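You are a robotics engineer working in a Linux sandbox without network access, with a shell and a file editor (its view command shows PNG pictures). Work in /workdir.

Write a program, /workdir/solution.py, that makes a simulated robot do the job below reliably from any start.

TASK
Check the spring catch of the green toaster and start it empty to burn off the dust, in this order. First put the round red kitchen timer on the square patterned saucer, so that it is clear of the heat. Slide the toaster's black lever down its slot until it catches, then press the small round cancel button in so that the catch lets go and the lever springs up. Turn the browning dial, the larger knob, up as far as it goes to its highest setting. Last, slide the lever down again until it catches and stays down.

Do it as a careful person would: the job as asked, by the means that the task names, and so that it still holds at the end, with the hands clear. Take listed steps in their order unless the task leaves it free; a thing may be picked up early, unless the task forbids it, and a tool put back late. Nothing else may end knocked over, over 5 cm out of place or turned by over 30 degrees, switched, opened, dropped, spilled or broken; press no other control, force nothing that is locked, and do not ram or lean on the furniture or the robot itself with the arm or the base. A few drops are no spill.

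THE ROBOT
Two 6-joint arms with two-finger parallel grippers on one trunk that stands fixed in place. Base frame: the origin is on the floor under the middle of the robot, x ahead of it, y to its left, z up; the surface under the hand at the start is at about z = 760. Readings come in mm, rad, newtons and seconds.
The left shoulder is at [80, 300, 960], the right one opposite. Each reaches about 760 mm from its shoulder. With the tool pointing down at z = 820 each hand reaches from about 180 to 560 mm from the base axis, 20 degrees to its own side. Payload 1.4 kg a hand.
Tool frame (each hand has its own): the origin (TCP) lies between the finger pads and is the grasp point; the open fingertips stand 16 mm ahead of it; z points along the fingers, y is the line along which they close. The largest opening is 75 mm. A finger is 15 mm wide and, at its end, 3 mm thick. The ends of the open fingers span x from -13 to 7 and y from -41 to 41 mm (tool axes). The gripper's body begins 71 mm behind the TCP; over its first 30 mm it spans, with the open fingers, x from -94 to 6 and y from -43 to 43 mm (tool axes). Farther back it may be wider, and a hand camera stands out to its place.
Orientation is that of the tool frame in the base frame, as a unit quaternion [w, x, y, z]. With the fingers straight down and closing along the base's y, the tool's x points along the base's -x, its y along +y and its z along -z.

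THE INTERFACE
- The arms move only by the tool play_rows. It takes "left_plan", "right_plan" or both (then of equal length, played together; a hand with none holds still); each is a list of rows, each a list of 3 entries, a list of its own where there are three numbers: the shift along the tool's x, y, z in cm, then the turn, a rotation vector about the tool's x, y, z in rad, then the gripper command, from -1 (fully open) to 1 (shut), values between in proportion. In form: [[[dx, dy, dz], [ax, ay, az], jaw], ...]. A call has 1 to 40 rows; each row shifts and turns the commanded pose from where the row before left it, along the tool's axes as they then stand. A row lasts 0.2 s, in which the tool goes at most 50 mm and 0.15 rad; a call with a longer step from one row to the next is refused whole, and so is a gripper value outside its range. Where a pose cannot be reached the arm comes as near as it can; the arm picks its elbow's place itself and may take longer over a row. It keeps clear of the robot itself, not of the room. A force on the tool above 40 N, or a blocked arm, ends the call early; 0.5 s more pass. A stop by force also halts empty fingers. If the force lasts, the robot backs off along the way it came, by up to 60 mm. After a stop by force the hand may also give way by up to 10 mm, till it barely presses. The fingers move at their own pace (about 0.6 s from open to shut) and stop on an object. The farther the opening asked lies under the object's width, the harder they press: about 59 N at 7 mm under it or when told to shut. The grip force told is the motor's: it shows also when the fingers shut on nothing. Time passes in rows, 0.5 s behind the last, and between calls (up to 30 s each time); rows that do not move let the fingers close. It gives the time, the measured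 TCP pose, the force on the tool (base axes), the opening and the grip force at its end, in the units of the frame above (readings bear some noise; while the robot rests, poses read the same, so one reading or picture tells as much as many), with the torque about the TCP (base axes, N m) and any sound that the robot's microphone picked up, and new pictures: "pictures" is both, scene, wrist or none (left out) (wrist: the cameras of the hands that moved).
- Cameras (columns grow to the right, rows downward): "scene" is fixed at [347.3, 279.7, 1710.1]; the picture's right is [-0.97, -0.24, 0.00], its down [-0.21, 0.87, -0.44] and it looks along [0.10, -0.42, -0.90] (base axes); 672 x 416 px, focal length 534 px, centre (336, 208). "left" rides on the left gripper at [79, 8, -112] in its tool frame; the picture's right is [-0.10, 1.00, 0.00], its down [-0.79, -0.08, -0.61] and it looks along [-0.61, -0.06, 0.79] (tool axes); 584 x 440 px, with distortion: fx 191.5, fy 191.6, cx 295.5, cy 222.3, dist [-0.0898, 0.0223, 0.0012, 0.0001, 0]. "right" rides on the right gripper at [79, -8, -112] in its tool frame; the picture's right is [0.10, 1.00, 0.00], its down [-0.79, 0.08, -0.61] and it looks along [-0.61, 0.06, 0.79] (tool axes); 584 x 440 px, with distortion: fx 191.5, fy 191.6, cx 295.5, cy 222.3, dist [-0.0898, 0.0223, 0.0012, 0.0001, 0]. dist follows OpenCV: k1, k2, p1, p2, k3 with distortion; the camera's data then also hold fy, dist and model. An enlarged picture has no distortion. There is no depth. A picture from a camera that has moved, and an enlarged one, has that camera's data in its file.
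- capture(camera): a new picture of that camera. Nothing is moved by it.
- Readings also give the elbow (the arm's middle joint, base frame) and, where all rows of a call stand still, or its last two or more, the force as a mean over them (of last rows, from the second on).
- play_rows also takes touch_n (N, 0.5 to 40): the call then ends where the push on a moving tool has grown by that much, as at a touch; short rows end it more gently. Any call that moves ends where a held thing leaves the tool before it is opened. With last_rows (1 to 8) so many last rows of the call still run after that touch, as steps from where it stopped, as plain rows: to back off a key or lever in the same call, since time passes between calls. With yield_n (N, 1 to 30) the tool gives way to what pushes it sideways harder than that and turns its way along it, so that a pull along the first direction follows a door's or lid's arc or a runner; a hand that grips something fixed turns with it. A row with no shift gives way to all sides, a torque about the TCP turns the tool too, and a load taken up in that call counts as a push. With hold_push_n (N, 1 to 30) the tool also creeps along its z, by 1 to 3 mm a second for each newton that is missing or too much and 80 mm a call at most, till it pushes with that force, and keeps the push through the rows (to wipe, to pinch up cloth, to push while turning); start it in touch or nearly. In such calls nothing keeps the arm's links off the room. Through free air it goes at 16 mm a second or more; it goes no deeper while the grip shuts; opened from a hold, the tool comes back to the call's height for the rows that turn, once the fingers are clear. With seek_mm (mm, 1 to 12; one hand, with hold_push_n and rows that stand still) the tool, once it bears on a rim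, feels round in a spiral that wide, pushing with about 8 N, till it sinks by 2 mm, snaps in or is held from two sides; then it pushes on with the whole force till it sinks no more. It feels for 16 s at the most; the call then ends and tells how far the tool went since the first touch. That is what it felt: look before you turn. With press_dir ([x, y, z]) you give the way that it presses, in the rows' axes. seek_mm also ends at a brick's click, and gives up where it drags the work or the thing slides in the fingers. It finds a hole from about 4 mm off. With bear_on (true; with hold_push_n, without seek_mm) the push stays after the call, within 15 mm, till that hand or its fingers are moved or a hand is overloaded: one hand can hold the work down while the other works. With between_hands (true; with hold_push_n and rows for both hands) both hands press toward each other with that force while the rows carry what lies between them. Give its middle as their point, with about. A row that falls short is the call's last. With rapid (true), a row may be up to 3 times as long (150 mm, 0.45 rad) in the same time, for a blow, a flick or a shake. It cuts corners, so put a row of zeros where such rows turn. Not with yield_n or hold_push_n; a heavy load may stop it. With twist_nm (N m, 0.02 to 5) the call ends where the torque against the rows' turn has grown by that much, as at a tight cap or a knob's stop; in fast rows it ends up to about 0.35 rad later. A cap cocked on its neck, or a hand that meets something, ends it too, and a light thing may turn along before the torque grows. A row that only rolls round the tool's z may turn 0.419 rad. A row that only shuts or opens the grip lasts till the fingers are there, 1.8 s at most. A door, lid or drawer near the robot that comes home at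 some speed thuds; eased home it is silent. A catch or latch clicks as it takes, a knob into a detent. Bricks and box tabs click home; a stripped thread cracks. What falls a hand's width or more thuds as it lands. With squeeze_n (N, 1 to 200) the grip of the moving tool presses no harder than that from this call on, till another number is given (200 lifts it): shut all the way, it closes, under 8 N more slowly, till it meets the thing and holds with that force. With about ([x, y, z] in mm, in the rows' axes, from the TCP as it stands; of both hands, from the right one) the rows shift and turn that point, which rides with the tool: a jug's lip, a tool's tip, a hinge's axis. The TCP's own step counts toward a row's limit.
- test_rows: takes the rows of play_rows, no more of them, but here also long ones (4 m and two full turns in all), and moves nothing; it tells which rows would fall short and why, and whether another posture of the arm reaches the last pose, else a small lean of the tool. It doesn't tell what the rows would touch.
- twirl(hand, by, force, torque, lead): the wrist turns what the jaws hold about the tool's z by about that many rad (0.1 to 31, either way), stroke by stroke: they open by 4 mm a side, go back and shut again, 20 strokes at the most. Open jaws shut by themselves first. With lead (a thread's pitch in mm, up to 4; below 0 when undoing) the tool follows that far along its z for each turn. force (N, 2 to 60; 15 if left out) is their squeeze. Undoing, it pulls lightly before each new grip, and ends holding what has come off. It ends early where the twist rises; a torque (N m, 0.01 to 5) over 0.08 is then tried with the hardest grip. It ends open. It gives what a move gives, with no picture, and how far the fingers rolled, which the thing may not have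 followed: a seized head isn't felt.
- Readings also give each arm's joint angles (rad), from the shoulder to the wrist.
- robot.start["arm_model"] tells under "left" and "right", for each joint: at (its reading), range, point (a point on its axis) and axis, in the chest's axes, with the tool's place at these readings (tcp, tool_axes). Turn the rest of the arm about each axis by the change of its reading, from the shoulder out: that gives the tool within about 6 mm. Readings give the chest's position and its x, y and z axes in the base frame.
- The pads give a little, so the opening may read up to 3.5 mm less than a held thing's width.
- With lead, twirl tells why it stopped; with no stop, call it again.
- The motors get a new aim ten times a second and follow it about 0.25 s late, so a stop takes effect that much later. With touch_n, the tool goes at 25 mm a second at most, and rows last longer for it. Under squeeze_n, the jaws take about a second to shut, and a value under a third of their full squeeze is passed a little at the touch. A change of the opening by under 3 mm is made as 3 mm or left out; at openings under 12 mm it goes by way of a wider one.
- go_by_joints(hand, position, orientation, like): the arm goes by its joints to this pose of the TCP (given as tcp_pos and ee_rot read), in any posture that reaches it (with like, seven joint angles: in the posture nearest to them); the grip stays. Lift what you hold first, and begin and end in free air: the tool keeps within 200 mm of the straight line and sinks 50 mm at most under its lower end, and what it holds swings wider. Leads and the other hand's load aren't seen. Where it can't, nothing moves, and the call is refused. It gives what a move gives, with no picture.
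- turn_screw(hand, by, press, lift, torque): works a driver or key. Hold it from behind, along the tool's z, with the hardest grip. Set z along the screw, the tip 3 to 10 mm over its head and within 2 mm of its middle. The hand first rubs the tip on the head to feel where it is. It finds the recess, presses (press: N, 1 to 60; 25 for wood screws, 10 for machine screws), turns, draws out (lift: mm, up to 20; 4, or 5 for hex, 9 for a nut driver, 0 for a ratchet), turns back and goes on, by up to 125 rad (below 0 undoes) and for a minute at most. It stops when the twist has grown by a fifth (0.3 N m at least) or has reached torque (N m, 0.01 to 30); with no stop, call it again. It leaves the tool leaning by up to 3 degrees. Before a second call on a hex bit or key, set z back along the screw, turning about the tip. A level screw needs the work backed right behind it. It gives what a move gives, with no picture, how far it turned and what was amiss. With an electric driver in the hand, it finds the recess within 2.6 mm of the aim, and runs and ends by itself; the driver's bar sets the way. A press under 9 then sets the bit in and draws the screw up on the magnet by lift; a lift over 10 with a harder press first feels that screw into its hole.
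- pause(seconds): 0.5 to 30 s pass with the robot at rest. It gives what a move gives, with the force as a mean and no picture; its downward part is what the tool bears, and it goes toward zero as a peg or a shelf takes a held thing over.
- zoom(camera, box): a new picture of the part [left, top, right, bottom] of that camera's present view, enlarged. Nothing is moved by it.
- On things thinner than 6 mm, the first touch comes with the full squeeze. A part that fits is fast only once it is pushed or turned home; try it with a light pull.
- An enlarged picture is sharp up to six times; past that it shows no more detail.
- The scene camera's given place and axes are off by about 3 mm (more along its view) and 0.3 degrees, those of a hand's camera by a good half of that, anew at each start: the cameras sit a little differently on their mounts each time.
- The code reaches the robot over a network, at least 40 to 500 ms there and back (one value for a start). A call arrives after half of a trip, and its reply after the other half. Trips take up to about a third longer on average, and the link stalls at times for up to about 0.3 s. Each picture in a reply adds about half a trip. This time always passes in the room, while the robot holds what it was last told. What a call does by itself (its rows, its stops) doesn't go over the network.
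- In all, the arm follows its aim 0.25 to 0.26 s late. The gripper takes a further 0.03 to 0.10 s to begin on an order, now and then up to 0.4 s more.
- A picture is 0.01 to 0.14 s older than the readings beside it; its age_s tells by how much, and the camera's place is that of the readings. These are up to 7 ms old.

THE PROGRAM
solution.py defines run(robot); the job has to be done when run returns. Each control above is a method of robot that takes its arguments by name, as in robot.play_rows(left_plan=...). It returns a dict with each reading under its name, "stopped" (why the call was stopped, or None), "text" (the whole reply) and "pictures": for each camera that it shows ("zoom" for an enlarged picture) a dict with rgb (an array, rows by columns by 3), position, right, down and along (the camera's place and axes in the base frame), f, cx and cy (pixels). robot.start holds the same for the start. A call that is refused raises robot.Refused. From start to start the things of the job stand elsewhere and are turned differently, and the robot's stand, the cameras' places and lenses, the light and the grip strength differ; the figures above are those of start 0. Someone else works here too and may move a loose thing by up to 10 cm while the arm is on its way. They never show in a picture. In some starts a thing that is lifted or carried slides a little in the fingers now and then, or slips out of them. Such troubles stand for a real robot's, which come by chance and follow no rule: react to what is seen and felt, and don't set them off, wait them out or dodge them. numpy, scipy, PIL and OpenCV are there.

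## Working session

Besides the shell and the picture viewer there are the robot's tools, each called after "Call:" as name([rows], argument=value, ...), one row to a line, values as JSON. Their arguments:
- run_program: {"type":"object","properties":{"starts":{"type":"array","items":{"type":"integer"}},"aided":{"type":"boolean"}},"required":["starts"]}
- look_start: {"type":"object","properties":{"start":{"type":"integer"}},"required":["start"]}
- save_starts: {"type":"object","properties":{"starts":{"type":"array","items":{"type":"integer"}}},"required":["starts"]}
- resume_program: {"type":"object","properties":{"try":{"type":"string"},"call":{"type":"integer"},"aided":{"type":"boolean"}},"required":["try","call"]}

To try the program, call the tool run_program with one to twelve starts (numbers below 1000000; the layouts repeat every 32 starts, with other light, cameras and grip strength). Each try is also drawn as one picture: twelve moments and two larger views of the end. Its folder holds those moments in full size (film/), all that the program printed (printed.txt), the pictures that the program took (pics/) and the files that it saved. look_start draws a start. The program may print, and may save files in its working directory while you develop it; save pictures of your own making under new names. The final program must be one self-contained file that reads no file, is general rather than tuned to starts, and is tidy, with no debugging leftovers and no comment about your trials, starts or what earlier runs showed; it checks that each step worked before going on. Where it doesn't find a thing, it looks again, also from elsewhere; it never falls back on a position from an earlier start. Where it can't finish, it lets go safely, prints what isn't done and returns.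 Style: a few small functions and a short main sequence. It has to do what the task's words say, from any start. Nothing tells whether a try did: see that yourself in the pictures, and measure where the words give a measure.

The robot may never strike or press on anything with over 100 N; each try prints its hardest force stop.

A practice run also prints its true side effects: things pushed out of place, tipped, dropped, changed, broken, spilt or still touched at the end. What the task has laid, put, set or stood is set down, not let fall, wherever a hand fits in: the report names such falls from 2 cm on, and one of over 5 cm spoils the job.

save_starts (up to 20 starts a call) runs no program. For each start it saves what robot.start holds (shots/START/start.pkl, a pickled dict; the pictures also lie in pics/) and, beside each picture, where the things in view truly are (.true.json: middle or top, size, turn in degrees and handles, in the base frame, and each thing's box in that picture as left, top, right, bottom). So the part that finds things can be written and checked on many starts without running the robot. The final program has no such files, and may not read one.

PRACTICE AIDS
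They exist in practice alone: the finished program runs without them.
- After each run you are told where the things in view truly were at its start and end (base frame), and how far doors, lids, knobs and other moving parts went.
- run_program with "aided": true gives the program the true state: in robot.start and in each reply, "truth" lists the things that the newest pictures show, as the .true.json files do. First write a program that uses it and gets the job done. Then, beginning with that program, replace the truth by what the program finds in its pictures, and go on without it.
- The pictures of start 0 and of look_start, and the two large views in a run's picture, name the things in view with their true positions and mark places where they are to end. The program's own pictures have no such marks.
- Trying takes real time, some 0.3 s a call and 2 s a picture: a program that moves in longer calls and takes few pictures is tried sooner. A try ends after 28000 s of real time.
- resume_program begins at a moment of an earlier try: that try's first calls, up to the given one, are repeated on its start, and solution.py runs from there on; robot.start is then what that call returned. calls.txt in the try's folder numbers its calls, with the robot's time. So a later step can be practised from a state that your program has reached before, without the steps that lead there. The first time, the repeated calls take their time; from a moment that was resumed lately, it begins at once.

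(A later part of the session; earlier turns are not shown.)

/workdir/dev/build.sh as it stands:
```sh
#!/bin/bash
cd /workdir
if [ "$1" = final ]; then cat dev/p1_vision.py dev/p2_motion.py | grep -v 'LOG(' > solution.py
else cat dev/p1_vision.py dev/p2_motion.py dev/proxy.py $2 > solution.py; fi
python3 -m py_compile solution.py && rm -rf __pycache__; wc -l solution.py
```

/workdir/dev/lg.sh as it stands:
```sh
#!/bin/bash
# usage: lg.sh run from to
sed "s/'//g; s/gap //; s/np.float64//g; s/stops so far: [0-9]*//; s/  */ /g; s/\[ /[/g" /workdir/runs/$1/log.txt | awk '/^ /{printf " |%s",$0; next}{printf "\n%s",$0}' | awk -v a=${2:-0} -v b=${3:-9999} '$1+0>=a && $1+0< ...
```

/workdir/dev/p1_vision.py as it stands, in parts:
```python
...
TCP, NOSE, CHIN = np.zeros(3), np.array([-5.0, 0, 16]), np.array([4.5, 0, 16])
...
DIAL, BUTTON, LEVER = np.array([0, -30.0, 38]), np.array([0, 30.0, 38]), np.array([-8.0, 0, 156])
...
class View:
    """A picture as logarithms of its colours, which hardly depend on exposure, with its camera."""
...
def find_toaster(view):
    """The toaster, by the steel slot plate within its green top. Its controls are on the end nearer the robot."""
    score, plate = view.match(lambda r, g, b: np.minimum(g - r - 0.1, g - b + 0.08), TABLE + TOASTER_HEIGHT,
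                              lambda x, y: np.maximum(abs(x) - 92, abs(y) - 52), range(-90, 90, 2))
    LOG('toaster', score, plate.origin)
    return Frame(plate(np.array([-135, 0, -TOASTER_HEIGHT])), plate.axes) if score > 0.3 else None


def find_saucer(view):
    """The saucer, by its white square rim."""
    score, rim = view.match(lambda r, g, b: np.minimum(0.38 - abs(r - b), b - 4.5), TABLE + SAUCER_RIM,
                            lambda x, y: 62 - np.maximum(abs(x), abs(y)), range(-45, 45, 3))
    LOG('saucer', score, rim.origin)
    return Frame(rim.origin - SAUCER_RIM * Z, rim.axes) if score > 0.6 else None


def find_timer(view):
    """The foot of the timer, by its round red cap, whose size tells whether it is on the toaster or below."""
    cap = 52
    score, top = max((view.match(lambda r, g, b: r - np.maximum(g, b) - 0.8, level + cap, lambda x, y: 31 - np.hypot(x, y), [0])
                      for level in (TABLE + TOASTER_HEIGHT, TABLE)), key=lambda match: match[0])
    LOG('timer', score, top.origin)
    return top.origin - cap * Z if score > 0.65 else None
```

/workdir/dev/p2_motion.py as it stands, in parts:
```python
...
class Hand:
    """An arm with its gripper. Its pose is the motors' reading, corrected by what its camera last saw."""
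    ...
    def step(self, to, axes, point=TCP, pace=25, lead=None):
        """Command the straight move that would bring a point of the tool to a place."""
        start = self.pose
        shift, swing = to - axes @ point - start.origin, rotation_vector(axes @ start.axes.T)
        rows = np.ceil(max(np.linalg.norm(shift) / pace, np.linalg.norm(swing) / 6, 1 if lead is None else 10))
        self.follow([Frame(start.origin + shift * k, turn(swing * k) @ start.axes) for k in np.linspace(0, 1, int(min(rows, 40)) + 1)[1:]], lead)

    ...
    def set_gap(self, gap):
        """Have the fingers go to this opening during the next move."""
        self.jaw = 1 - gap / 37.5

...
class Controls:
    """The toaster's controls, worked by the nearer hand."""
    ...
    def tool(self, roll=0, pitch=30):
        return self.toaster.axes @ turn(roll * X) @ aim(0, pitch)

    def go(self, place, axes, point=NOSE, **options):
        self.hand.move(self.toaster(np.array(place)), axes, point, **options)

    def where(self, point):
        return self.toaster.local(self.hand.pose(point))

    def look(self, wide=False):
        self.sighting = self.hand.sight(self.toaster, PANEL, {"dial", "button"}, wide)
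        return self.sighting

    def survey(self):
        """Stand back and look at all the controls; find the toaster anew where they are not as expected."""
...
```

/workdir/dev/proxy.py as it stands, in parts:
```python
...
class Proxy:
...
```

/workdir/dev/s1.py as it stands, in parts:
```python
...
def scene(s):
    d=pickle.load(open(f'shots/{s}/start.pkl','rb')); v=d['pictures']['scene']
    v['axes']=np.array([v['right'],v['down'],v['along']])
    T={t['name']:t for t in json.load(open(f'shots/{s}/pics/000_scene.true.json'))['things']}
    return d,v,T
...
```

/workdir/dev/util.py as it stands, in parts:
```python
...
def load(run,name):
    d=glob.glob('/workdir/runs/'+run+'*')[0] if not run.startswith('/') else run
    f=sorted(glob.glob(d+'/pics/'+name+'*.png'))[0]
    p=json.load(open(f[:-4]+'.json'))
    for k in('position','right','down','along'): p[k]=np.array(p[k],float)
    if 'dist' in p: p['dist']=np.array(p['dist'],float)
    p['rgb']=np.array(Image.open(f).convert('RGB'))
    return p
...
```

```bash
cd /workdir; dev/lg.sh 014_start37 56 80 170
```

```text
56 t59.3 r 5 [506.6 -94.3 828.5] F [-3.5 -3.3 0.8] 0.0 e109  | lead [3.6 -0.5 1.5 0.3 -0.5 -0.2]
57 t60.1 r 1 [513.1 -93.8 824.8] F [-6.1 -4.6 2.6] 0.0 e108  | lead [4.9 -1.9 2.6 0.5 -0.2 0.2]
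58 zoom right  | sight [1.7 2. 3.3 -0.7 0.1 -0.7] {dial: 95, button: 100, slot: 82, plinth: 100, lever up: 0, lever down: 83} total [-3.3 -0.6 -0.6] [-3.3 -2.9 0.7]
59 t61.4 r 3 [520.5 -98. 800.7] F [-3.2 -1.7 1.5] 0.0 e108  | lead [6.6 -3.5 3.1 -0.1 -0.1 -0. ]
60 t62.6 r 3 [532.9 -96. 801.4] F [-4. -1.8 2.2] 0.0 e105  | lead [5.9 -4.6 3. -0.1 0.4 -0.5]
61 t63.3 r 1 [533.2 -96.1 801.3] F [-3.8 -3.2 2.4] 0.0 e105  | lead [5. -5.1 2.8 -0. 0.9 -0.7]
62 t64.1 r 1 [532.2 -97.1 800.3] F [-0.2 -0.6 2.6] 0.0 e105  | lead [4.2 -5.6 3. 0. 1. -0.6]
63 t64.8 r 1 [529.3 -99.2 797.3] F [2.3 2.8 -2.3] 0.0 e105  | lead [4.3 -4.9 3.9 0.2 0.5 0. ]
64 t65.6 r 1 [529.9 -98.5 797.9] F [-0.7 -1.8 -1.2] 0.0 e105  | lead [4.1 -4.8 4.7 0.2 0.1 0.3]
65 t66.3 r 1 [530.2 -98.7 797.7] F [-4. -1.7 1.4] 0.0 e105  | lead [5.6 -4.8 4.9 0.3 -0.3 0.5] | nose [-13.7 -0.8 -4.4]
66 t67.1 r 1 [532.2 -98.1 799.4] F [-3.8 -1.4 1.3] 0.0 e105  | lead [6.8 -5.1 4.7 0.2 -0.3 0.4] | nose [-11.7 -0.2 -2.5]
67 t67.8 r 1 [536.4 -98.8 802. ] F [-1.3 1.4 -0.3] 0.0 e105  | lead [6.3 -4. 3.3 0.1 -0. -0. ] | nose [-7.5 -0.9 0.2]
68 t68.6 r 1 [538.5 -98.4 799.7] F [-5.6 -2.8 2.4] 0.0 e104 btn=0.1  | lead [7.2 -5.2 5. -0.3 -0. -0.3] | nose [-5.4 -0.6 -2.2]
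69 t69.4 r 1 [539. -97.9 797.2] F [-3.1 -0.1 1.3] 0.0 e103 btn=0.6  | lead [8.9 -5.7 6.7 -0.1 -0.3 0.5] | nose [-4.9 0.1 -4.9]
70 t70.1 r 1 [539.7 -98.6 795.6] F [-6. -2. 1.9] 0.0 e103 lev=-0.0 btn=1.3 heard: pop, click  | lead [9.4 -5.9 8.1 0. -1. 1.3] | nose [-4.2 -0.7 -6.6]
71 t72.7 r 10 [497.8 -100.8 793.7] F [2.4 1.8 -2.6] 0.0 e113 btn=-0.0  | lead [2.7 -3. 8.3 0.4 -0.8 0.8]
72 t74.2 r 5 [491.1 -134. 903.4] F [2. 1.2 -2.6] 74.9 e119  | lead [-1.4 -0.7 8.2 -0.2 0.1 0.6]
73 t75.0 r 1 [485.8 -131.8 900.8] F [0.9 -1.2 -0.2] 74.9 e119  | lead [-2.5 1.1 8.6 -0.4 0.2 0.1]
74 zoom right  | sight [-2.9 -1.5 -0.5 0.7 0.7 0.2] {dial: 94, button: 100, slot: 100, plinth: 100, lever up: 90, lever down: 0} total [-6.2 -2.1 -1.1] [-2.7 -2.2 1. ]
75 t76.5 r 4 [496.1 -151.2 821.6] F [-0.1 0.6 3.8] 40.0 e136  | lead [4. -4. 3.4 0.1 0.5 0.2]
76 t77.3 r 1 [498. -158.9 809.8] F [-2.5 -0.5 3.2] 40.0 e135  | lead [6.2 -4.5 5.8 -0.4 -0.1 -0.1]
77 zoom right  | sight [2.2 2.7 0.4 -0.3 -0.4 -0.9] {dial: 94, button: 100, slot: 0, plinth: 100, lever up: 0, lever down: 0} total [-4. 0.6 -0.7] [-3. -2.5 0.1]
78 t78.6 r 3 [526.4 -160.8 798.7] F [-4.3 -0.2 2.7] 40.0 e128  | lead [7. -4.3 7.3 -0.3 0.1 -0.4]
79 zoom right  | sight [0.5 0.4 0.8 0.3 0.7 -0.9] {dial: 95, button: 100, slot: 0, plinth: 100, lever up: 0, lever down: 0} total [-3.5 1. 0. ] [-2.7 -1.8 -0.9] | mark 96
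80 t79.9 r 3 [542. -160.1 801. ] F [-4.1 0.1 1.5] 40.0 e125  | lead [7.2 -4.4 6.5 0.1 0.5 -0.2]
```

```bash
cd /workdir; cat > dev/s8.py <<'E'
import json,glob,numpy as np,sys,pickle,os
from multiprocessing import Pool
SC={}
def LOG(n,s,p): SC[n]=(s,p)
exec(open('dev/p1_vision.py').read())
def one(s):
    T={t['name']:t for t in json.load(open(glob.glob(f'shots/{s}/pics/*scene.true.json')[0]))['things']}
    v=View(pickle.load(open(f'shots/{s}/start.pkl','rb'))['pictures']['scene'])
    t=find_toaster(v); find_saucer(v); find_timer(v)
    r=[s]
    for k,n in(('toaster','toaster'),('saucer','square patterned saucer'),('timer','kitchen timer')):
        r+=[SC[k][0],np.linalg.norm((SC[k][1]-T[n]['centre'])[:2])]
    return r+[np.degrees(np.arctan2(t.axes[1,0],t.axes[0,0])) if t else 99,SC['timer'][1][2],*v.camera.origin]
if __name__=='__main__':
    cv2.setNumThreads(1)
    R=np.array(Pool(4).map(one,sorted(int(d) for d in os.listdir('shots'))))
    np.set_printoptions(precision=2,suppress=True,linewidth=200)
    print(len(R)); print(R.min(0)); print(R.max(0))
    for c in(1,3,5): print(R[np.argsort(R[:,c])[:5]][:,[0,c,c+1]].tolist().__repr__()[:0],R[np.argsort(R[:,c])[:5]][:,[0,c,c+1]].ravel())
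E
time python3 dev/s8.py
cat > dev/e3.py <<'E'

def run(robot):
    robot=Proxy(robot); hands=[Hand(robot,'left'),Hand(robot,'right')]; c=Controls(hands); c.survey(); hand=c.hand
    axes=c.tool(roll=-25)
    for off in ([0,7],[0,4],[0,-9],[0,-12],[6,0],[-6,0],[0,1]):
        target=BUTTON+[0,*off]; hand.set_gap(0); c.go(BUTTON+[-32,0,20],axes,within=4); c.look()
        c.go(target-22*X,axes,within=3,pace=12); c.go(target-13*X,axes,within=1.5,pace=5); slack=hand.lead; LOG('=====',off)
        for _ in range(8):
            tip=c.where(NOSE); hand.step(c.toaster(tip+(target-tip)*[0,.6,.6]+3*X),axes,NOSE); LOG('nose',c.where(NOSE)-BUTTON)
            if hand.heard or np.linalg.norm(hand.force)>11: break
        hand.step(c.toaster(target-45*X),axes,NOSE,lead=slack)
E
dev/build.sh dev dev/e3.py
```

```text
92
[   0.      0.43    0.      0.87    0.      0.8     1.      0.   1002.    178.5  -197.6  1708.  ]
[ 123.      0.89   14.14    0.98   14.21    0.96   13.89    0.   1002.    674.3   439.4  2107.7 ]
 [ 8.    0.43  2.   87.    0.53  7.21 99.    0.55  0.   30.    0.57 14.14 27.    0.58  2.  ]
 [  5.     0.87   8.25  73.     0.88   2.24 114.     0.88   2.24 113.     0.89   5.39  71.     0.89   0.  ]
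 [ 82.     0.8    5.39   0.     0.81  13.89  65.     0.82   3.61  17.     0.82   2.24 122.     0.83   1.  ]
612 solution.py
real	0m30.054s
user	0m58.304s
sys	0m0.921s
```

Call:
resume_program(try="014_start37", call=29, aided=true)

```text
start 37: the program ran to its end; ended at 124 s after 99 calls; force stops 0; side effects: none; picture: runs/018_start37/film.png
truly, at the start (base frame, mm): kitchen timer middle [593.0, -130.0, 967.0], turned 91.0 degrees; square patterned saucer middle [494.0, 62.0, 768.0], turned 19.0 degrees; toaster lever middle [661.0, -130.0, 886.0], slid to -0.0 (shut 0.0, open 76.0); toaster cancel button middle [555.0, -100.0, 798.0], slid to -0.0 (shut 0.0, open 2.0); toaster browning dial middle [552.0, -160.0, 798.0], turned to 100.0 degrees (shut 0.0, open 250.0); red napkin middle [470.0, 300.0, 760.0], its own corners [[580.0, 190.0, 760.0], [580.0, 410.0, 760.0], [360.0, 410.0, 760.0], [360.0, 190.0, 760.0]], 100% lying open; dial middle [592.0, -131.0, 997.0], turned to 0.0 degrees (shut 0.0, open 355.0); green napkin middle [471.0, -601.0, 762.0], its own corners [[524.0, -655.0, 760.0], [525.0, -654.0, 761.0], [524.0, -653.0, 761.0], [521.0, -655.0, 762.0]], 26% lying open; toaster middle [692.0, -130.0, 855.0], turned -90.0 degrees; pot of thyme middle [770.0, 290.0, 896.0], turned 77.0 degrees; water jug middle [708.0, -573.0, 840.0], turned -70.0 degrees
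truly, at the end (base frame, mm): kitchen timer middle [497.0, 59.0, 781.0], turned 100.0 degrees; square patterned saucer middle [494.0, 62.0, 768.0], turned 19.0 degrees; toaster lever middle [661.0, -130.0, 886.0], slid to -0.0 (shut 0.0, open 76.0); toaster cancel button middle [555.0, -100.0, 798.0], slid to -0.0 (shut 0.0, open 2.0); toaster browning dial middle [552.0, -160.0, 798.0], turned to 100.0 degrees (shut 0.0, open 250.0); red napkin middle [470.0, 300.0, 760.0], its own corners [[580.0, 190.0, 760.0], [580.0, 410.0, 760.0], [360.0, 410.0, 760.0], [360.0, 190.0, 760.0]], 100% lying open; dial middle [497.0, 59.0, 812.0], turned to 0.0 degrees (shut 0.0, open 355.0); toaster middle [692.0, -130.0, 855.0], turned -90.0 degrees; pot of thyme middle [770.0, 290.0, 896.0], turned 77.0 degrees; tumbler middle [840.0, 130.0, 806.0], turned -38.0 degrees
truly, parts that move: toaster lever slides from 0 (shut) to 76 (open) mm: -0 at the start, -0 to -0 on the way, -0 at the end; toaster cancel button slides from 0 (shut) to 2 (open) mm: -0 at the start, -0 to 1.3 on the way, -0 at the end; toaster browning dial turns from 0 (shut) to 250 (open) degrees: 100 at the start, 100 to 100 on the way, 100 at the end; dial turns from 0 (shut) to 355 (open) degrees: 0 at the start, 0 to 0 on the way, 0 at the end
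```

```bash
cd /workdir && cat dev/p1_vision.py
```

```text
"""Put the kitchen timer on the saucer, test the toaster's catch and start it at full browning.

Lengths are in mm and angles in degrees. The scene camera finds things to about a centimetre;
before each contact the hand's own camera corrects where the hand stands relative to the thing.
"""
from collections import namedtuple
from contextlib import suppress

import cv2
import numpy as np
from scipy.optimize import least_squares
from scipy.spatial.transform import Rotation

X, Y, Z = np.eye(3)
TABLE = 760.0
TOASTER_HEIGHT, TIMER_RADIUS, SAUCER_FLOOR, SAUCER_RIM = 190.0, 31.0, 4.0, 16.0

# Points of the fingertips in the tool frame. The camera rides on the side of the chin.
TCP, NOSE, CHIN = np.zeros(3), np.array([-5.0, 0, 16]), np.array([4.5, 0, 16])
WRIST = np.array([-43.4, 0, -240.5])

# The toaster's frame stands on the table under the middle of its control face, x pointing into it.
DIAL, BUTTON, LEVER = np.array([0, -30.0, 38]), np.array([0, 30.0, 38]), np.array([-8.0, 0, 156])
DIAL_HEIGHT, DIAL_STOP, LEVER_TRAVEL = 10.5, 250, 76


class Unfinished(Exception):
    """A step could not be done."""


# ---------------------------------------------------------------- geometry and shapes

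def turn(degrees):
    """Rotation matrix of a rotation vector."""
    return Rotation.from_rotvec(degrees, degrees=True).as_matrix()


def rotation_vector(matrix):
    return Rotation.from_matrix(matrix).as_rotvec(degrees=True)


def aim(yaw, pitch):
    """Tool axes with the fingers closing level and pointing `pitch` below the horizontal."""
    return turn(yaw * Z) @ turn((pitch + 90) * Y)


def pitch_of(axes):
    return np.degrees(np.arcsin(-axes[2, 2]))


class Frame(namedtuple("Frame", "origin axes")):
    def __call__(self, points):
        return points @ self.axes.T + self.origin

    def local(self, points):
        return (points - self.origin) @ self.axes


def block(xs, ys, zs):
    return np.array([[x, y, z] for x in xs for y in ys for z in zs], float)


def arc(radius, z, first=0, last=360):
    angles = np.radians(np.linspace(first, last, 33))
    return np.column_stack([radius * np.cos(angles), radius * np.sin(angles), np.full(33, z)])


def knob(at, radius, height):
    return at + np.vstack([arc(radius, 0), arc(radius, height - 1), arc(radius - 1, height)]) @ turn(-90 * Y).T


# An edge is a curve, or with `solid` the outline of a convex body as far as `solid(points)` holds.
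# `colour` weighs how the logarithms of red, green and blue inside it exceed those outside.
Edge = namedtuple("Edge", "points colour solid", defaults=[None])
ANY, DARK, LIGHT = np.array([[0, 0, 0], [-1, 0, 0], [0, 0, 1]])
RED, WHITE, NOT_GREEN = np.array([[0.5, -0.5, 0], [-0.7, 0, 1], [1, -1.5, 0]])


def whole(points):
    return np.ones(len(points), bool)


HANDLE = np.vstack([block([-22, -6], [-16.5, 16.5], [154, 161]), block([-24, -6], [-14.5, 14.5], [152.5, 162.5])])
PANEL = {"dial": Edge(knob(DIAL, 11.2, DIAL_HEIGHT), NOT_GREEN, whole),
         "button": Edge(knob(BUTTON, 6.2, 4), NOT_GREEN, whole),
         "slot": Edge(block([-0.5], [-3.5, 3.5], [72.5, 165]), NOT_GREEN, lambda p: p[:, 2] < 145),
         "plinth": Edge(block([-1], [45, -14], [17]), NOT_GREEN),
         "lever up": Edge(HANDLE, NOT_GREEN, whole),
         "lever down": Edge(HANDLE - LEVER_TRAVEL * Z, NOT_GREEN, whole)}
TIMER = {"scale bottom": Edge(arc(31, 35.5, 255, 105), LIGHT),
         "scale top": Edge(arc(31, 50.5, 255, 105), RED),
         "left": Edge(block([-5.5], [30.5], [3, 50]), ANY),
         "right": Edge(block([-5.5], [-30.5], [3, 50]), ANY)}
SAUCER = {"rim": Edge(np.vstack([corner + arc(9, SAUCER_RIM) for corner in block([-53.5, 53.5], [-53.5, 53.5], [0])]),
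                      WHITE, whole)}


# ---------------------------------------------------------------- pictures

class View:
    """A picture as logarithms of its colours, which hardly depend on exposure, with its camera."""

    def __init__(self, picture):
        self.image = np.log(cv2.GaussianBlur(picture["rgb"].astype(np.float32), (0, 0), 1.0) + 8)
        self.camera = Frame(np.array(picture["position"]), np.array([picture[k] for k in ("right", "down", "along")]).T)
        self.focal, self.centre = picture["f"], np.array([picture["cx"], picture["cy"]]) - 0.5

    def project(self, points):
        local = self.camera.local(points)
        return local[..., :2] / np.maximum(local[..., 2:], 1) * self.focal + self.centre

    def colours(self, pixels):
        """Colours at a two-dimensional array of pixels, NaN where nothing is seen."""
        return cv2.remap(self.image, pixels.astype(np.float32), None, cv2.INTER_LINEAR, borderValue=[np.nan] * 3)

    def hide(self, points):
        cv2.fillConvexPoly(self.image, cv2.convexHull(self.project(points).astype(np.int32)), [np.nan] * 3)

    def contrast(self, pixels, normals, colours):
        step = self.colours(pixels - normals) - self.colours(pixels + normals)
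        return np.where(colours.any(1), (step * colours).sum(2), abs(step).mean(2))

    def trace(self, shape, place):
        """Points along a shape's edges, with their normals in the picture, colours and edge numbers."""
        traces = []
        for number, edge in enumerate(shape.values()):
            points, pixels = edge.points, self.project(place(edge.points))
            if edge.solid:
                hull = cv2.convexHull(pixels.astype(np.float32), returnPoints=False).ravel()
                points, pixels = points[np.r_[hull, hull[0]]], pixels[np.r_[hull, hull[0]]]
            sides = np.diff(pixels, axis=0)
            length = np.r_[0, np.cumsum(np.linalg.norm(sides, axis=1))]
            at = np.linspace(0, length[-1], int(np.clip(length[-1] / 3, 8, 200)))[1:-1]
            sides = sides[np.searchsorted(length, at) - 1]
            normals = sides[:, ::-1] * [1, -1] / np.linalg.norm(sides, axis=1)[:, None]
            points = np.column_stack([np.interp(at, length, coordinate) for coordinate in points.T])
            keep = (edge.solid or whole)(points)
            traces.append((points[keep], normals[keep], np.tile(edge.colour, (keep.sum(), 1)), np.full(keep.sum(), number)))
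        return [np.concatenate(column) for column in zip(*traces)]

    def fit(self, shape, place, spread, search):
        """Parameters x, expected within `spread`, at which place(x, points) lays a shape on the picture's edges.

        Looks up to `search` pixels around. Also tells what share of each edge was found.
        """
        x = np.zeros(len(spread))
        points, normals, colours, _ = self.trace(shape, lambda p: place(x, p))
        pixels = self.project(place(x, points))
        middles = pixels.mean(0) + np.mgrid[-search:search + 1:3, -search:search + 1:3].reshape(2, -1, 1).transpose(1, 2, 0)
        best = -np.inf
        for warp in [scale * turn(roll * Z)[:2, :2] for scale in (1, 0.93, 1.07) for roll in (0, -4, 4)]:
            tries = (pixels - pixels.mean(0)) @ warp + middles
            scores = np.nan_to_num(self.contrast(tries, 4 * normals, colours)).clip(-0.4, 0.4).sum(1)
            if scores.max() > best:
                best, found = scores.max(), tries[scores.argmax()]
        for window in (9, 5, 3, 2):
            probes = found + np.arange(-window, window + 0.1, 0.25)[:, None, None] * normals
            steps = np.nan_to_num(self.contrast(probes, 1.5 * normals, colours))
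            found, clear = probes[steps.argmax(0), np.arange(len(points))], steps.max(0) > 0.12

            def misfit(x):
                off = ((self.project(place(x, points)) - found) * normals).sum(1)[clear]
                return np.r_[0.7 * np.arcsinh(off / 0.7), x / spread]

            x = least_squares(misfit, x).x
            points, normals, colours, numbers = self.trace(shape, lambda p: place(x, p))
            found = self.project(place(x, points))
        steps = self.contrast(found[None], 2 * normals, colours)[0]
        hits, seen = (np.bincount(numbers, count, len(shape)) for count in (steps > 0.12, ~np.isnan(steps)))
        return x, dict(zip(shape, hits / np.maximum(seen, 10)))

    def match(self, colour, level, depth, yaws):
        """Best score and frame of a flat figure at a height that has a colour inside and lacks it outside.

        `depth(x, y)` is how far a point lies inside the figure; `colour(r, g, b)` is positive for that colour.
        """
        grid = np.mgrid[200:950:2, -550:550:2, level:level + 1].transpose(1, 2, 3, 0)[:, :, 0]
        plan = np.nan_to_num(np.clip(10 * colour(*cv2.split(self.colours(self.project(grid)))), -1, 1))
        around = np.mgrid[-130:131:2, -130:131:2].transpose(1, 2, 0)
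        matches = []
        for yaw in yaws:
            inset = depth(*cv2.split(around @ turn(yaw * Z)[:2, :2]))
            inside, outside = abs(inset - 6) < 6, abs(inset + 6) < 6
            scores = cv2.filter2D(plan, -1, inside / inside.sum() - outside / outside.sum(), borderType=cv2.BORDER_CONSTANT)
            matches.append((scores.max() / 2, Frame(grid.reshape(-1, 3)[scores.argmax()], turn(yaw * Z))))
        return max(matches, key=lambda match: match[0])


def find_toaster(view):
    """The toaster, by the steel slot plate within its green top. Its controls are on the end nearer the robot."""
    score, plate = view.match(lambda r, g, b: np.minimum(g - r - 0.1, g - b + 0.08), TABLE + TOASTER_HEIGHT,
                              lambda x, y: np.maximum(abs(x) - 92, abs(y) - 52), range(-90, 90, 2))
    LOG('toaster', score, plate.origin)
    return Frame(plate(np.array([-135, 0, -TOASTER_HEIGHT])), plate.axes) if score > 0.3 else None


def find_saucer(view):
    """The saucer, by its white square rim."""
    score, rim = view.match(lambda r, g, b: np.minimum(0.38 - abs(r - b), b - 4.5), TABLE + SAUCER_RIM,
                            lambda x, y: 62 - np.maximum(abs(x), abs(y)), range(-45, 45, 3))
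    LOG('saucer', score, rim.origin)
    return Frame(rim.origin - SAUCER_RIM * Z, rim.axes) if score > 0.6 else None


def find_timer(view):
    """The foot of the timer, by its round red cap, whose size tells whether it is on the toaster or below."""
    cap = 52
    score, top = max((view.match(lambda r, g, b: r - np.maximum(g, b) - 0.8, level + cap, lambda x, y: 31 - np.hypot(x, y), [0])
                      for level in (TABLE + TOASTER_HEIGHT, TABLE)), key=lambda match: match[0])
    LOG('timer', score, top.origin)
    return top.origin - cap * Z if score > 0.65 else None
```

```bash
cd /workdir && cat dev/p2_motion.py && cat dev/build.sh && cat dev/e3.py && cat dev/proxy.py
```

```text
# ---------------------------------------------------------------- the hands

class Hand:
    """An arm with its gripper. Its pose is the motors' reading, corrected by what its camera last saw."""

    def __init__(self, robot, side):
        self.robot, self.side, self.jaw = robot, side, -1.0
        self.shoulder = np.array([60.0, 300 if side == "left" else -300, 960])
        self.shift, self.twist, self.mount = np.zeros(3), np.eye(3), np.zeros(3)
        self.lead = np.zeros(6)  # shift and turn of the commanded wrist from the measured one
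        self.note(robot.start)
        self.home = self.reading

    def note(self, reply):
        rotation = Rotation.from_quat(np.roll(reply[self.side + "_ee_rot"], -1))
        self.reading = Frame(np.array(reply[self.side + "_tcp_pos"]), rotation.as_matrix())
        self.gap, self.force = reply[self.side + "_finger_gap"], np.array(reply[self.side + "_contact_force"])
        self.stopped, self.heard = reply.get("stopped"), "heard" in reply.get("text", "")

    @property
    def pose(self):
        return Frame(self.reading.origin + self.shift, self.twist @ self.reading.axes)

    def reach(self, point):
        """Yaw from the shoulder to a point, and the steepest pitch up to 45 at which the arm gets there."""
        out = point - self.shift - self.shoulder
        yaw = np.degrees(np.arctan2(out[1], out[0]))
        for pitch in range(45, -11, -1):
            wrist = out - self.twist.T @ aim(yaw, pitch) @ -WRIST - 20 * turn(yaw * Z) @ X
            if np.linalg.norm(wrist) < 498:
                break
        return yaw, pitch

    def follow(self, poses, lead=None, **options):
        """Command a path from the present pose on, while the command's lead over the tool changes to `lead`."""
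        lead, commands = self.lead if lead is None or self.stopped else lead, []
        for pose, ahead in zip([self.pose] + poses, np.linspace(self.lead, lead, len(poses) + 1)):
            axes = pose.axes @ turn(ahead[3:])
            commands.append(Frame(pose(WRIST) + ahead[:3] - axes @ WRIST, axes))
        rows = [[(last.local(new.origin) / 10).tolist(), np.radians(rotation_vector(last.axes.T @ new.axes)).tolist(), self.jaw]
                for last, new in zip(commands, commands[1:])]
        self.note(self.robot.play_rows(**{self.side + "_plan": rows}, pictures="none", **options))
        self.lead = np.r_[commands[-1](WRIST) - self.pose(WRIST), rotation_vector(self.pose.axes.T @ commands[-1].axes)] * (not self.stopped)
        LOG('lead', self.lead)

    def step(self, to, axes, point=TCP, pace=25, lead=None):
        """Command the straight move that would bring a point of the tool to a place."""
        start = self.pose
        shift, swing = to - axes @ point - start.origin, rotation_vector(axes @ start.axes.T)
        rows = np.ceil(max(np.linalg.norm(shift) / pace, np.linalg.norm(swing) / 6, 1 if lead is None else 10))
        self.follow([Frame(start.origin + shift * k, turn(swing * k) @ start.axes) for k in np.linspace(0, 1, int(min(rows, 40)) + 1)[1:]], lead)

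    def move(self, to, axes, point=TCP, within=8, pace=25):
        """Step until the soft joints have let the point come near enough, or the arm is stopped."""
        for _ in range(5):
            self.step(to, axes, point, pace)
            if self.stopped or np.linalg.norm(self.pose(point) - to) < within:
                break

    def set_gap(self, gap):
        """Have the fingers go to this opening during the next move."""
        self.jaw = 1 - gap / 37.5

    def grip(self, gap, squeeze=200):
        self.set_gap(gap)
        self.follow([self.pose], squeeze_n=squeeze)

    def view(self, box=(165, 50, 425, 300)):
        view = View(self.robot.zoom(camera=self.side, box=list(box))["pictures"]["zoom"])
        view.camera = Frame(self.pose(self.reading.local(view.camera.origin) + self.mount), self.twist @ view.camera.axes)
        return view

    def calibrate(self):
        """Learn how the camera sits on its mount from where it sees the open fingertips."""
        half = self.gap / 2 + 0.6
        tip = np.vstack([block([5.8, -5], [half, half + 2.8], [16]), block([4.9, -19], [half], [0]), [[4.9, half + 6.5, 0]]])
        tips = {side: Edge(tip * [1, side, 1], DARK, lambda p: p[:, 2] > 2) for side in (-1, 1)}
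        offset, found = self.view((205, 120, 385, 270)).fit(tips, lambda x, p: self.pose(p - x), np.full(3, 3.0), 15)
        LOG('mount', self.side, offset, found)
        if min(found.values()) > 0.8:
            self.mount = self.mount + offset

    def sight(self, frame, shape, needed, wide=False):
        """Correct the hand's pose by a shape in view. Gives the view and the shape's clear edges, if the needed ones are among them."""
        view, pose, half = self.view(), self.pose, self.gap / 2
        for side in (-1, 1):
            finger = np.vstack([block([7, -9], [half - 2, half + 5], [19]), block([9, -94], [half - 2, half + 30], [-60])])
            view.hide(pose(finger * [1, side, 1]))
        spread = np.array([15, 15, 15, 4, 4, 2] if wide else [4, 4, 4, 1.5, 1.5, 1])
        x, found = view.fit(shape, lambda x, p: (frame(p) - pose.origin - x[:3]) @ turn(x[3:]) + pose.origin, spread, 120 if wide else 30)
        clear = {name for name in found if found[name] > 0.6}
        LOG('sight', x, {k: int(100 * v) for k, v in found.items()}, 'total', self.shift + x[:3], Rotation.from_matrix(turn(x[3:]) @ self.twist).as_rotvec(degrees=True))
        if not needed <= clear or (abs(x) > 4 * spread).any():
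            return None
        self.shift, self.twist = self.shift + x[:3], turn(x[3:]) @ self.twist
        view.camera = Frame(self.pose(pose.local(view.camera.origin)), turn(x[3:]) @ view.camera.axes)
        return Sighting(view, clear)

    @property
    def holds_timer(self):
        return self.jaw == 1 and 54 < self.gap < 66

    def park(self):
        """Back away and clear the work place, keeping a held timer upright."""
        if np.linalg.norm(self.reading.origin - self.home.origin) > 30:
            self.move(self.pose(-70 * Z), self.pose.axes, within=12, pace=15)
            if self.holds_timer:
                self.move(self.home.origin + [70, 0, 70], aim(0, pitch_of(self.pose.axes)), within=25)
            else:
                self.set_gap(75)
                self.move(self.home.origin + self.shift, self.twist @ self.home.axes, within=25)


Sighting = namedtuple("Sighting", "view clear")


def nearer(hands, frame):
    return min(hands, key=lambda hand: np.linalg.norm(frame.origin - hand.shoulder))


def views(hands):
    """The scene camera's view, then again with the arms out of its way, then each free hand's view from above."""
    for _ in range(2):
        yield View(hands[0].robot.capture(camera="scene")["pictures"]["scene"])
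        for hand in hands:
            hand.park()
    for hand in hands:
        if not hand.holds_timer:
            hand.move(np.array([420, 0.45 * hand.shoulder[1], 1100]), aim(-0.06 * hand.shoulder[1], 52), within=25)
            view = hand.view((40, 0, 544, 380))
            hand.park()
            yield view


def look_for(find, hands):
    for view in views(hands):
        found = find(view)
        if found is not None:
            return found
    raise Unfinished("the " + find.__name__.split("_")[1] + " was not found")


# ---------------------------------------------------------------- the timer

def pick_timer(hand, foot):
    """Grip the timer from the side and lift it. Gives its frame in the tool's, or None if that failed."""
    waist = foot + 28 * Z
    for distance, wide in ((95, True), (50, False)):
        yaw, pitch = hand.reach(waist)
        axes = aim(yaw, pitch)
        hand.move(waist, axes, distance * Z, within=15 if wide else 4)
        if not hand.sight(Frame(foot, turn(yaw * Z)), TIMER, {"scale bottom", "scale top"}, wide):
            return None
    LOG('pick', yaw, pitch)
    hand.move(waist, axes, 18 * Z, within=2, pace=12)
    hand.move(waist, axes, within=2.5, pace=8)
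    hand.grip(0, squeeze=35)
    held = Frame(hand.pose.local(foot) * [1, 0, 1], axes.T)
    LOG('held', held.origin, hand.gap)
    if hand.holds_timer:
        hand.move(waist + 45 * Z, aim(yaw, min(pitch, hand.reach(waist + 50 * Z)[1])), within=20, pace=10)
    return held if hand.holds_timer else None


def placing_axes(hand, held, saucer):
    """Tool axes within reach that keep the timer as upright as they can with the camera clear of the table."""
    yaw, steepest = hand.reach(saucer(34 * Z))
    return aim(yaw, min(steepest, max(pitch_of(held.axes.T), 31)))


def carry(hand, held, saucer):
    """Swing the timer round the shoulder, clear of the toaster, and lower it until the saucer is in view."""
    yaw, _ = hand.reach(saucer.origin)
    outward, here = turn(yaw * Z) @ X, hand.pose.origin
    lookout = saucer(90 * Z) - 60 * outward
    radius = min(np.hypot(*(point - hand.shoulder)[:2]) for point in (here, lookout))
    beside = (hand.shoulder + radius * outward) * [1, 1, 0] + here[2] * Z
    hand.move(beside, aim(yaw, min(pitch_of(held.axes.T), hand.reach(beside)[1])), within=25)
    if hand.holds_timer:
        hand.move(lookout, placing_axes(hand, held, saucer))


def set_down(hand, held, saucer):
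    axes = placing_axes(hand, held, saucer)
    spot = saucer(SAUCER_FLOOR * Z) + TIMER_RADIUS * np.linalg.norm((axes @ held.axes @ Z)[:2]) * Z
    LOG('place', pitch_of(axes), pitch_of(held.axes.T))
    hand.move(spot + 25 * Z, axes, held.origin, within=4, pace=15)
    if hand.holds_timer:
        hand.step(spot - 16 * Z - 5 * axes @ Z * [1, 1, 0], axes, held.origin, pace=5)
    LOG('foot', hand.pose(held.origin) - spot)


def deliver(hand, held, saucer, hands):
    """Set the timer on the saucer, or where the saucer was last seen if it is not found again."""
    for _ in range(3):
        carry(hand, held, saucer)
        if not hand.holds_timer or hand.sight(saucer, SAUCER, {"rim"}, wide=True):
            break
        with suppress(Unfinished):
            saucer = look_for(find_saucer, hands)
    else:
        carry(hand, held, saucer)
    if hand.holds_timer:
        set_down(hand, held, saucer)


def put_timer_on_saucer(hands):
    for _ in range(6):
        foot, saucer = look_for(find_timer, hands), look_for(find_saucer, hands)
        if np.linalg.norm(foot - saucer.origin) < 22:
            return
        hand = nearer(hands, saucer)
        held = pick_timer(hand, foot)
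        if held:
            deliver(hand, held, saucer, hands)
        hand.grip(75)
        hand.park()
    raise Unfinished("the timer would not stay on the saucer")


# ---------------------------------------------------------------- the toaster

class Controls:
    """The toaster's controls, worked by the nearer hand."""

    def __init__(self, hands):
        self.hands, self.hand, self.toaster, self.sighting = hands, None, None, None

    def tool(self, roll=0, pitch=30):
        return self.toaster.axes @ turn(roll * X) @ aim(0, pitch)

    def go(self, place, axes, point=NOSE, **options):
        self.hand.move(self.toaster(np.array(place)), axes, point, **options)

    def where(self, point):
        return self.toaster.local(self.hand.pose(point))

    def look(self, wide=False):
        self.sighting = self.hand.sight(self.toaster, PANEL, {"dial", "button"}, wide)
        return self.sighting

    def survey(self):
        """Stand back and look at all the controls; find the toaster anew where they are not as expected."""
        for _ in range(4):
            if not self.sighting:
                self.toaster = look_for(find_toaster, self.hands)
                self.hand = self.hand or nearer(self.hands, self.toaster)
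            self.hand.set_gap(75)
            if not self.sighting:
                self.go([-120, 0, 150], self.tool(pitch=35), within=15)
                if not self.look(wide=True):
                    continue
            self.go([-60, 0, 135], self.tool(pitch=35))
            if self.look():
                return self.sighting.clear
        raise Unfinished("the toaster's controls were not found")

    def pull_lever(self, slant):
        """Push the gripped lever to the end of its slot. The soft wrist needs `slant` times that force inward."""
        hand, axes, slack = self.hand, self.hand.pose.axes, self.hand.lead
        bottom = self.where(NOSE)[2] - LEVER_TRAVEL
        for _ in range(30):
            tip, (inward, sideways, down) = self.where(NOSE), hand.force @ self.toaster.axes * [-1, -1, 1]
            hand.step(self.toaster(tip + [0.4 * (slant * down - inward), -0.6 * sideways, -9]), axes, NOSE, pace=5)
            height = self.where(NOSE)[2]
            LOG('nose', self.where(NOSE), 'lag', hand.lead[:3] - slack[:3] - hand.pose.axes @ (turn(hand.lead[3:]) - turn(slack[3:])) @ WRIST)
            if hand.stopped or hand.force[2] > 32 or (height < bottom + 8 and height > tip[2] - 2):
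                break
        hand.follow([hand.pose] * 6, slack)

    def latch_lever(self):
        self.survey()
        hand, axes = self.hand, self.tool(pitch=40)
        for slant in (0.45, 0.45, 0.6, 0.7):
            hand.set_gap(62)
            self.go(LEVER - 30 * X, axes, within=4)
            if self.look():
                self.go(LEVER, axes, within=2.5, pace=8)
                hand.grip(0)
                LOG('nose', self.where(NOSE))
                if hand.gap > 25:
                    self.pull_lever(slant)
                hand.grip(62)
                self.go(self.where(NOSE) - 40 * X, axes, within=15)
            if "lever down" in self.survey():
                return
        raise Unfinished("the lever did not stay down")

    def press_cancel(self):
        hand, axes, target = self.hand, self.tool(roll=-25), BUTTON - 2 * Z
        for limit in (14, 22, 32):
            hand.set_gap(0)
            self.go(target + [-32, 0, 22], axes, within=4)
            if self.look():
                self.go(target - 22 * X, axes, within=3, pace=12)
                self.go(target - 13 * X, axes, within=1.5, pace=5)
                slack = hand.lead
                for _ in range(limit):
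                    tip = self.where(NOSE)
                    hand.step(self.toaster(tip + (target - tip) * [0, 0.6, 0.6] + 3 * X), axes, NOSE)
                    LOG('nose', self.where(NOSE) - BUTTON)
                    if hand.heard or hand.stopped or self.where(NOSE)[0] > 3 or np.linalg.norm(hand.force) > limit:
                        break
                hand.step(self.toaster(target - 45 * X), axes, NOSE, lead=slack)
            if "lever up" in self.survey():
                return
        raise Unfinished("the lever did not spring up")

    def dial_angle(self):
        """Where the white mark on the dial points, clockwise from the top."""
        angles = np.arange(-55, 305)
        spokes = np.outer(np.cos(np.radians(angles)), Z) - np.outer(np.sin(np.radians(angles)), Y)
        points = self.toaster(DIAL - DIAL_HEIGHT * X + np.arange(5, 10)[:, None, None] * spokes)
        light = self.sighting.view.colours(self.sighting.view.project(points))[..., 2].mean(0)
        angle = np.median(angles[light > (np.nanmax(light) + np.nanmedian(light)) / 2])
        LOG('mark', angle, np.nanmax(light) - np.nanmedian(light), np.isnan(light).sum())
        return angle

    def turn_dial_up(self):
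        hand, axes, target = self.hand, self.tool(roll=20), DIAL - 3 * turn(20 * X) @ Z
        squeeze, angle, stroke = 15, 0, 0
        hand.set_gap(40)
        self.go(target + [-45, 0, 15], axes)
        self.look()
        for _ in range(12):
            self.go(target - 18 * X, axes, within=2, pace=12)
            if not self.look():
                self.survey()
                continue
            before, angle = angle, self.dial_angle()
            if angle > DIAL_STOP - 8 and before + stroke > DIAL_STOP + 10:
                self.go(target + [-45, 0, 15], axes)
                return
            if angle - before < stroke / 3:
                squeeze = min(2 * squeeze, 60)
            stroke = np.clip(DIAL_STOP + 15 - angle, 15, 40)
            self.go(target - 3 * X, axes, within=1.5, pace=5)
            hand.grip(0, squeeze)
            LOG('nose', self.where(NOSE) - DIAL)
            pivot, start = self.toaster(DIAL), hand.pose
            rolls = [turn(roll * self.toaster.axes @ X) for roll in np.linspace(0, stroke, 11)[1:]]
            hand.follow([Frame(pivot + roll @ (start.origin - pivot), roll @ start.axes) for roll in rolls])
            hand.grip(40)
            self.go(target - 18 * X, hand.pose.axes, within=5, pace=8)
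        raise Unfinished("the dial did not reach its highest setting")


# ---------------------------------------------------------------- the job

def run(robot):
    robot = Proxy(robot)  # LOG(
    hands = [Hand(robot, "left"), Hand(robot, "right")]
    controls = Controls(hands)
    steps = [("put the timer on the saucer", lambda: put_timer_on_saucer(hands)),
             ("try the catch", controls.latch_lever),
             ("press the cancel button", controls.press_cancel),
             ("turn the dial up", controls.turn_dial_up),
             ("start the toaster", controls.latch_lever)]
    try:
        for hand in hands:
            hand.calibrate()
        while steps:
            steps[0][1]()
            steps.pop(0)
    except (Unfinished, robot.Refused) as reason:
        print(f"Stopped: {reason}. Not done:", ", ".join(name for name, _ in steps))
    for hand in hands:
        hand.park()
#!/bin/bash
cd /workdir
if [ "$1" = final ]; then cat dev/p1_vision.py dev/p2_motion.py | grep -v 'LOG(' > solution.py
else cat dev/p1_vision.py dev/p2_motion.py dev/proxy.py $2 > solution.py; fi
python3 -m py_compile solution.py && rm -rf __pycache__; wc -l solution.py

def run(robot):
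    robot=Proxy(robot); hands=[Hand(robot,'left'),Hand(robot,'right')]; c=Controls(hands); c.survey(); hand=c.hand
    axes=c.tool(roll=-25)
    for off in ([0,7],[0,4],[0,-9],[0,-12],[6,0],[-6,0],[0,1]):
        target=BUTTON+[0,*off]; hand.set_gap(0); c.go(BUTTON+[-32,0,20],axes,within=4); c.look()
        c.go(target-22*X,axes,within=3,pace=12); c.go(target-13*X,axes,within=1.5,pace=5); slack=hand.lead; LOG('=====',off)
        for _ in range(8):
            tip=c.where(NOSE); hand.step(c.toaster(tip+(target-tip)*[0,.6,.6]+3*X),axes,NOSE); LOG('nose',c.where(NOSE)-BUTTON)
            if hand.heard or np.linalg.norm(hand.force)>11: break
        hand.step(c.toaster(target-45*X),axes,NOSE,lead=slack)


np.set_printoptions(precision=1,suppress=True,linewidth=250)
_f=open('log.txt','w')
def LOG(*a): print('   ',*[round(float(x),2) if isinstance(x,(float,np.floating)) else x for x in a],file=_f,flush=True)
class Proxy:
    def __init__(s,r): s._r=r; s.start=r.start; s.Refused=r.Refused; s.n=0; s.last={}
    def __getattr__(s,name):
        def call(**k):
            r=getattr(s._r,name)(**k); s.n+=1
            T={t['name']:t for t in r.get('truth',[])}
            now={a:T[b].get(c) for a,b,c in(('lev','toaster lever','now'),('btn','toaster cancel button','now'),('dial','toaster browning dial','now'),('T','toaster','centre'),('tim','kitchen timer','centre'),('tilt','kitchen timer','tilt'),('tdial','dial','now'),('S','square patterned saucer','centre')) if b in T}
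            tr=' '.join(f"{a}={v}" for a,v in now.items() if s.last.get(a)!=v); s.last.update(now)
            if 'clock' in r and name not in('zoom','capture'):
                h='left' if 'left_plan' in k or k.get('hand')=='left' else 'right'
                ex=[l for l in r['text'].split('\n') if not l.startswith(('left_','right_','chest','clock','left joints','right joints'))]
                print(s.n,f"t{r['clock']}",h[0],len(k.get(h+'_plan',[])),np.array(r[h+'_tcp_pos']),'F',np.array(r[h+'_contact_force']),'gap',r[h+'_finger_gap'],'e%d'%np.degrees(r[h+'_joint angles'][3]),tr,*ex,r.get('stopped') or '',file=_f,flush=True)
            else: print(s.n,name,k.get('camera'),tr,file=_f,flush=True)
            return r
        return call
```

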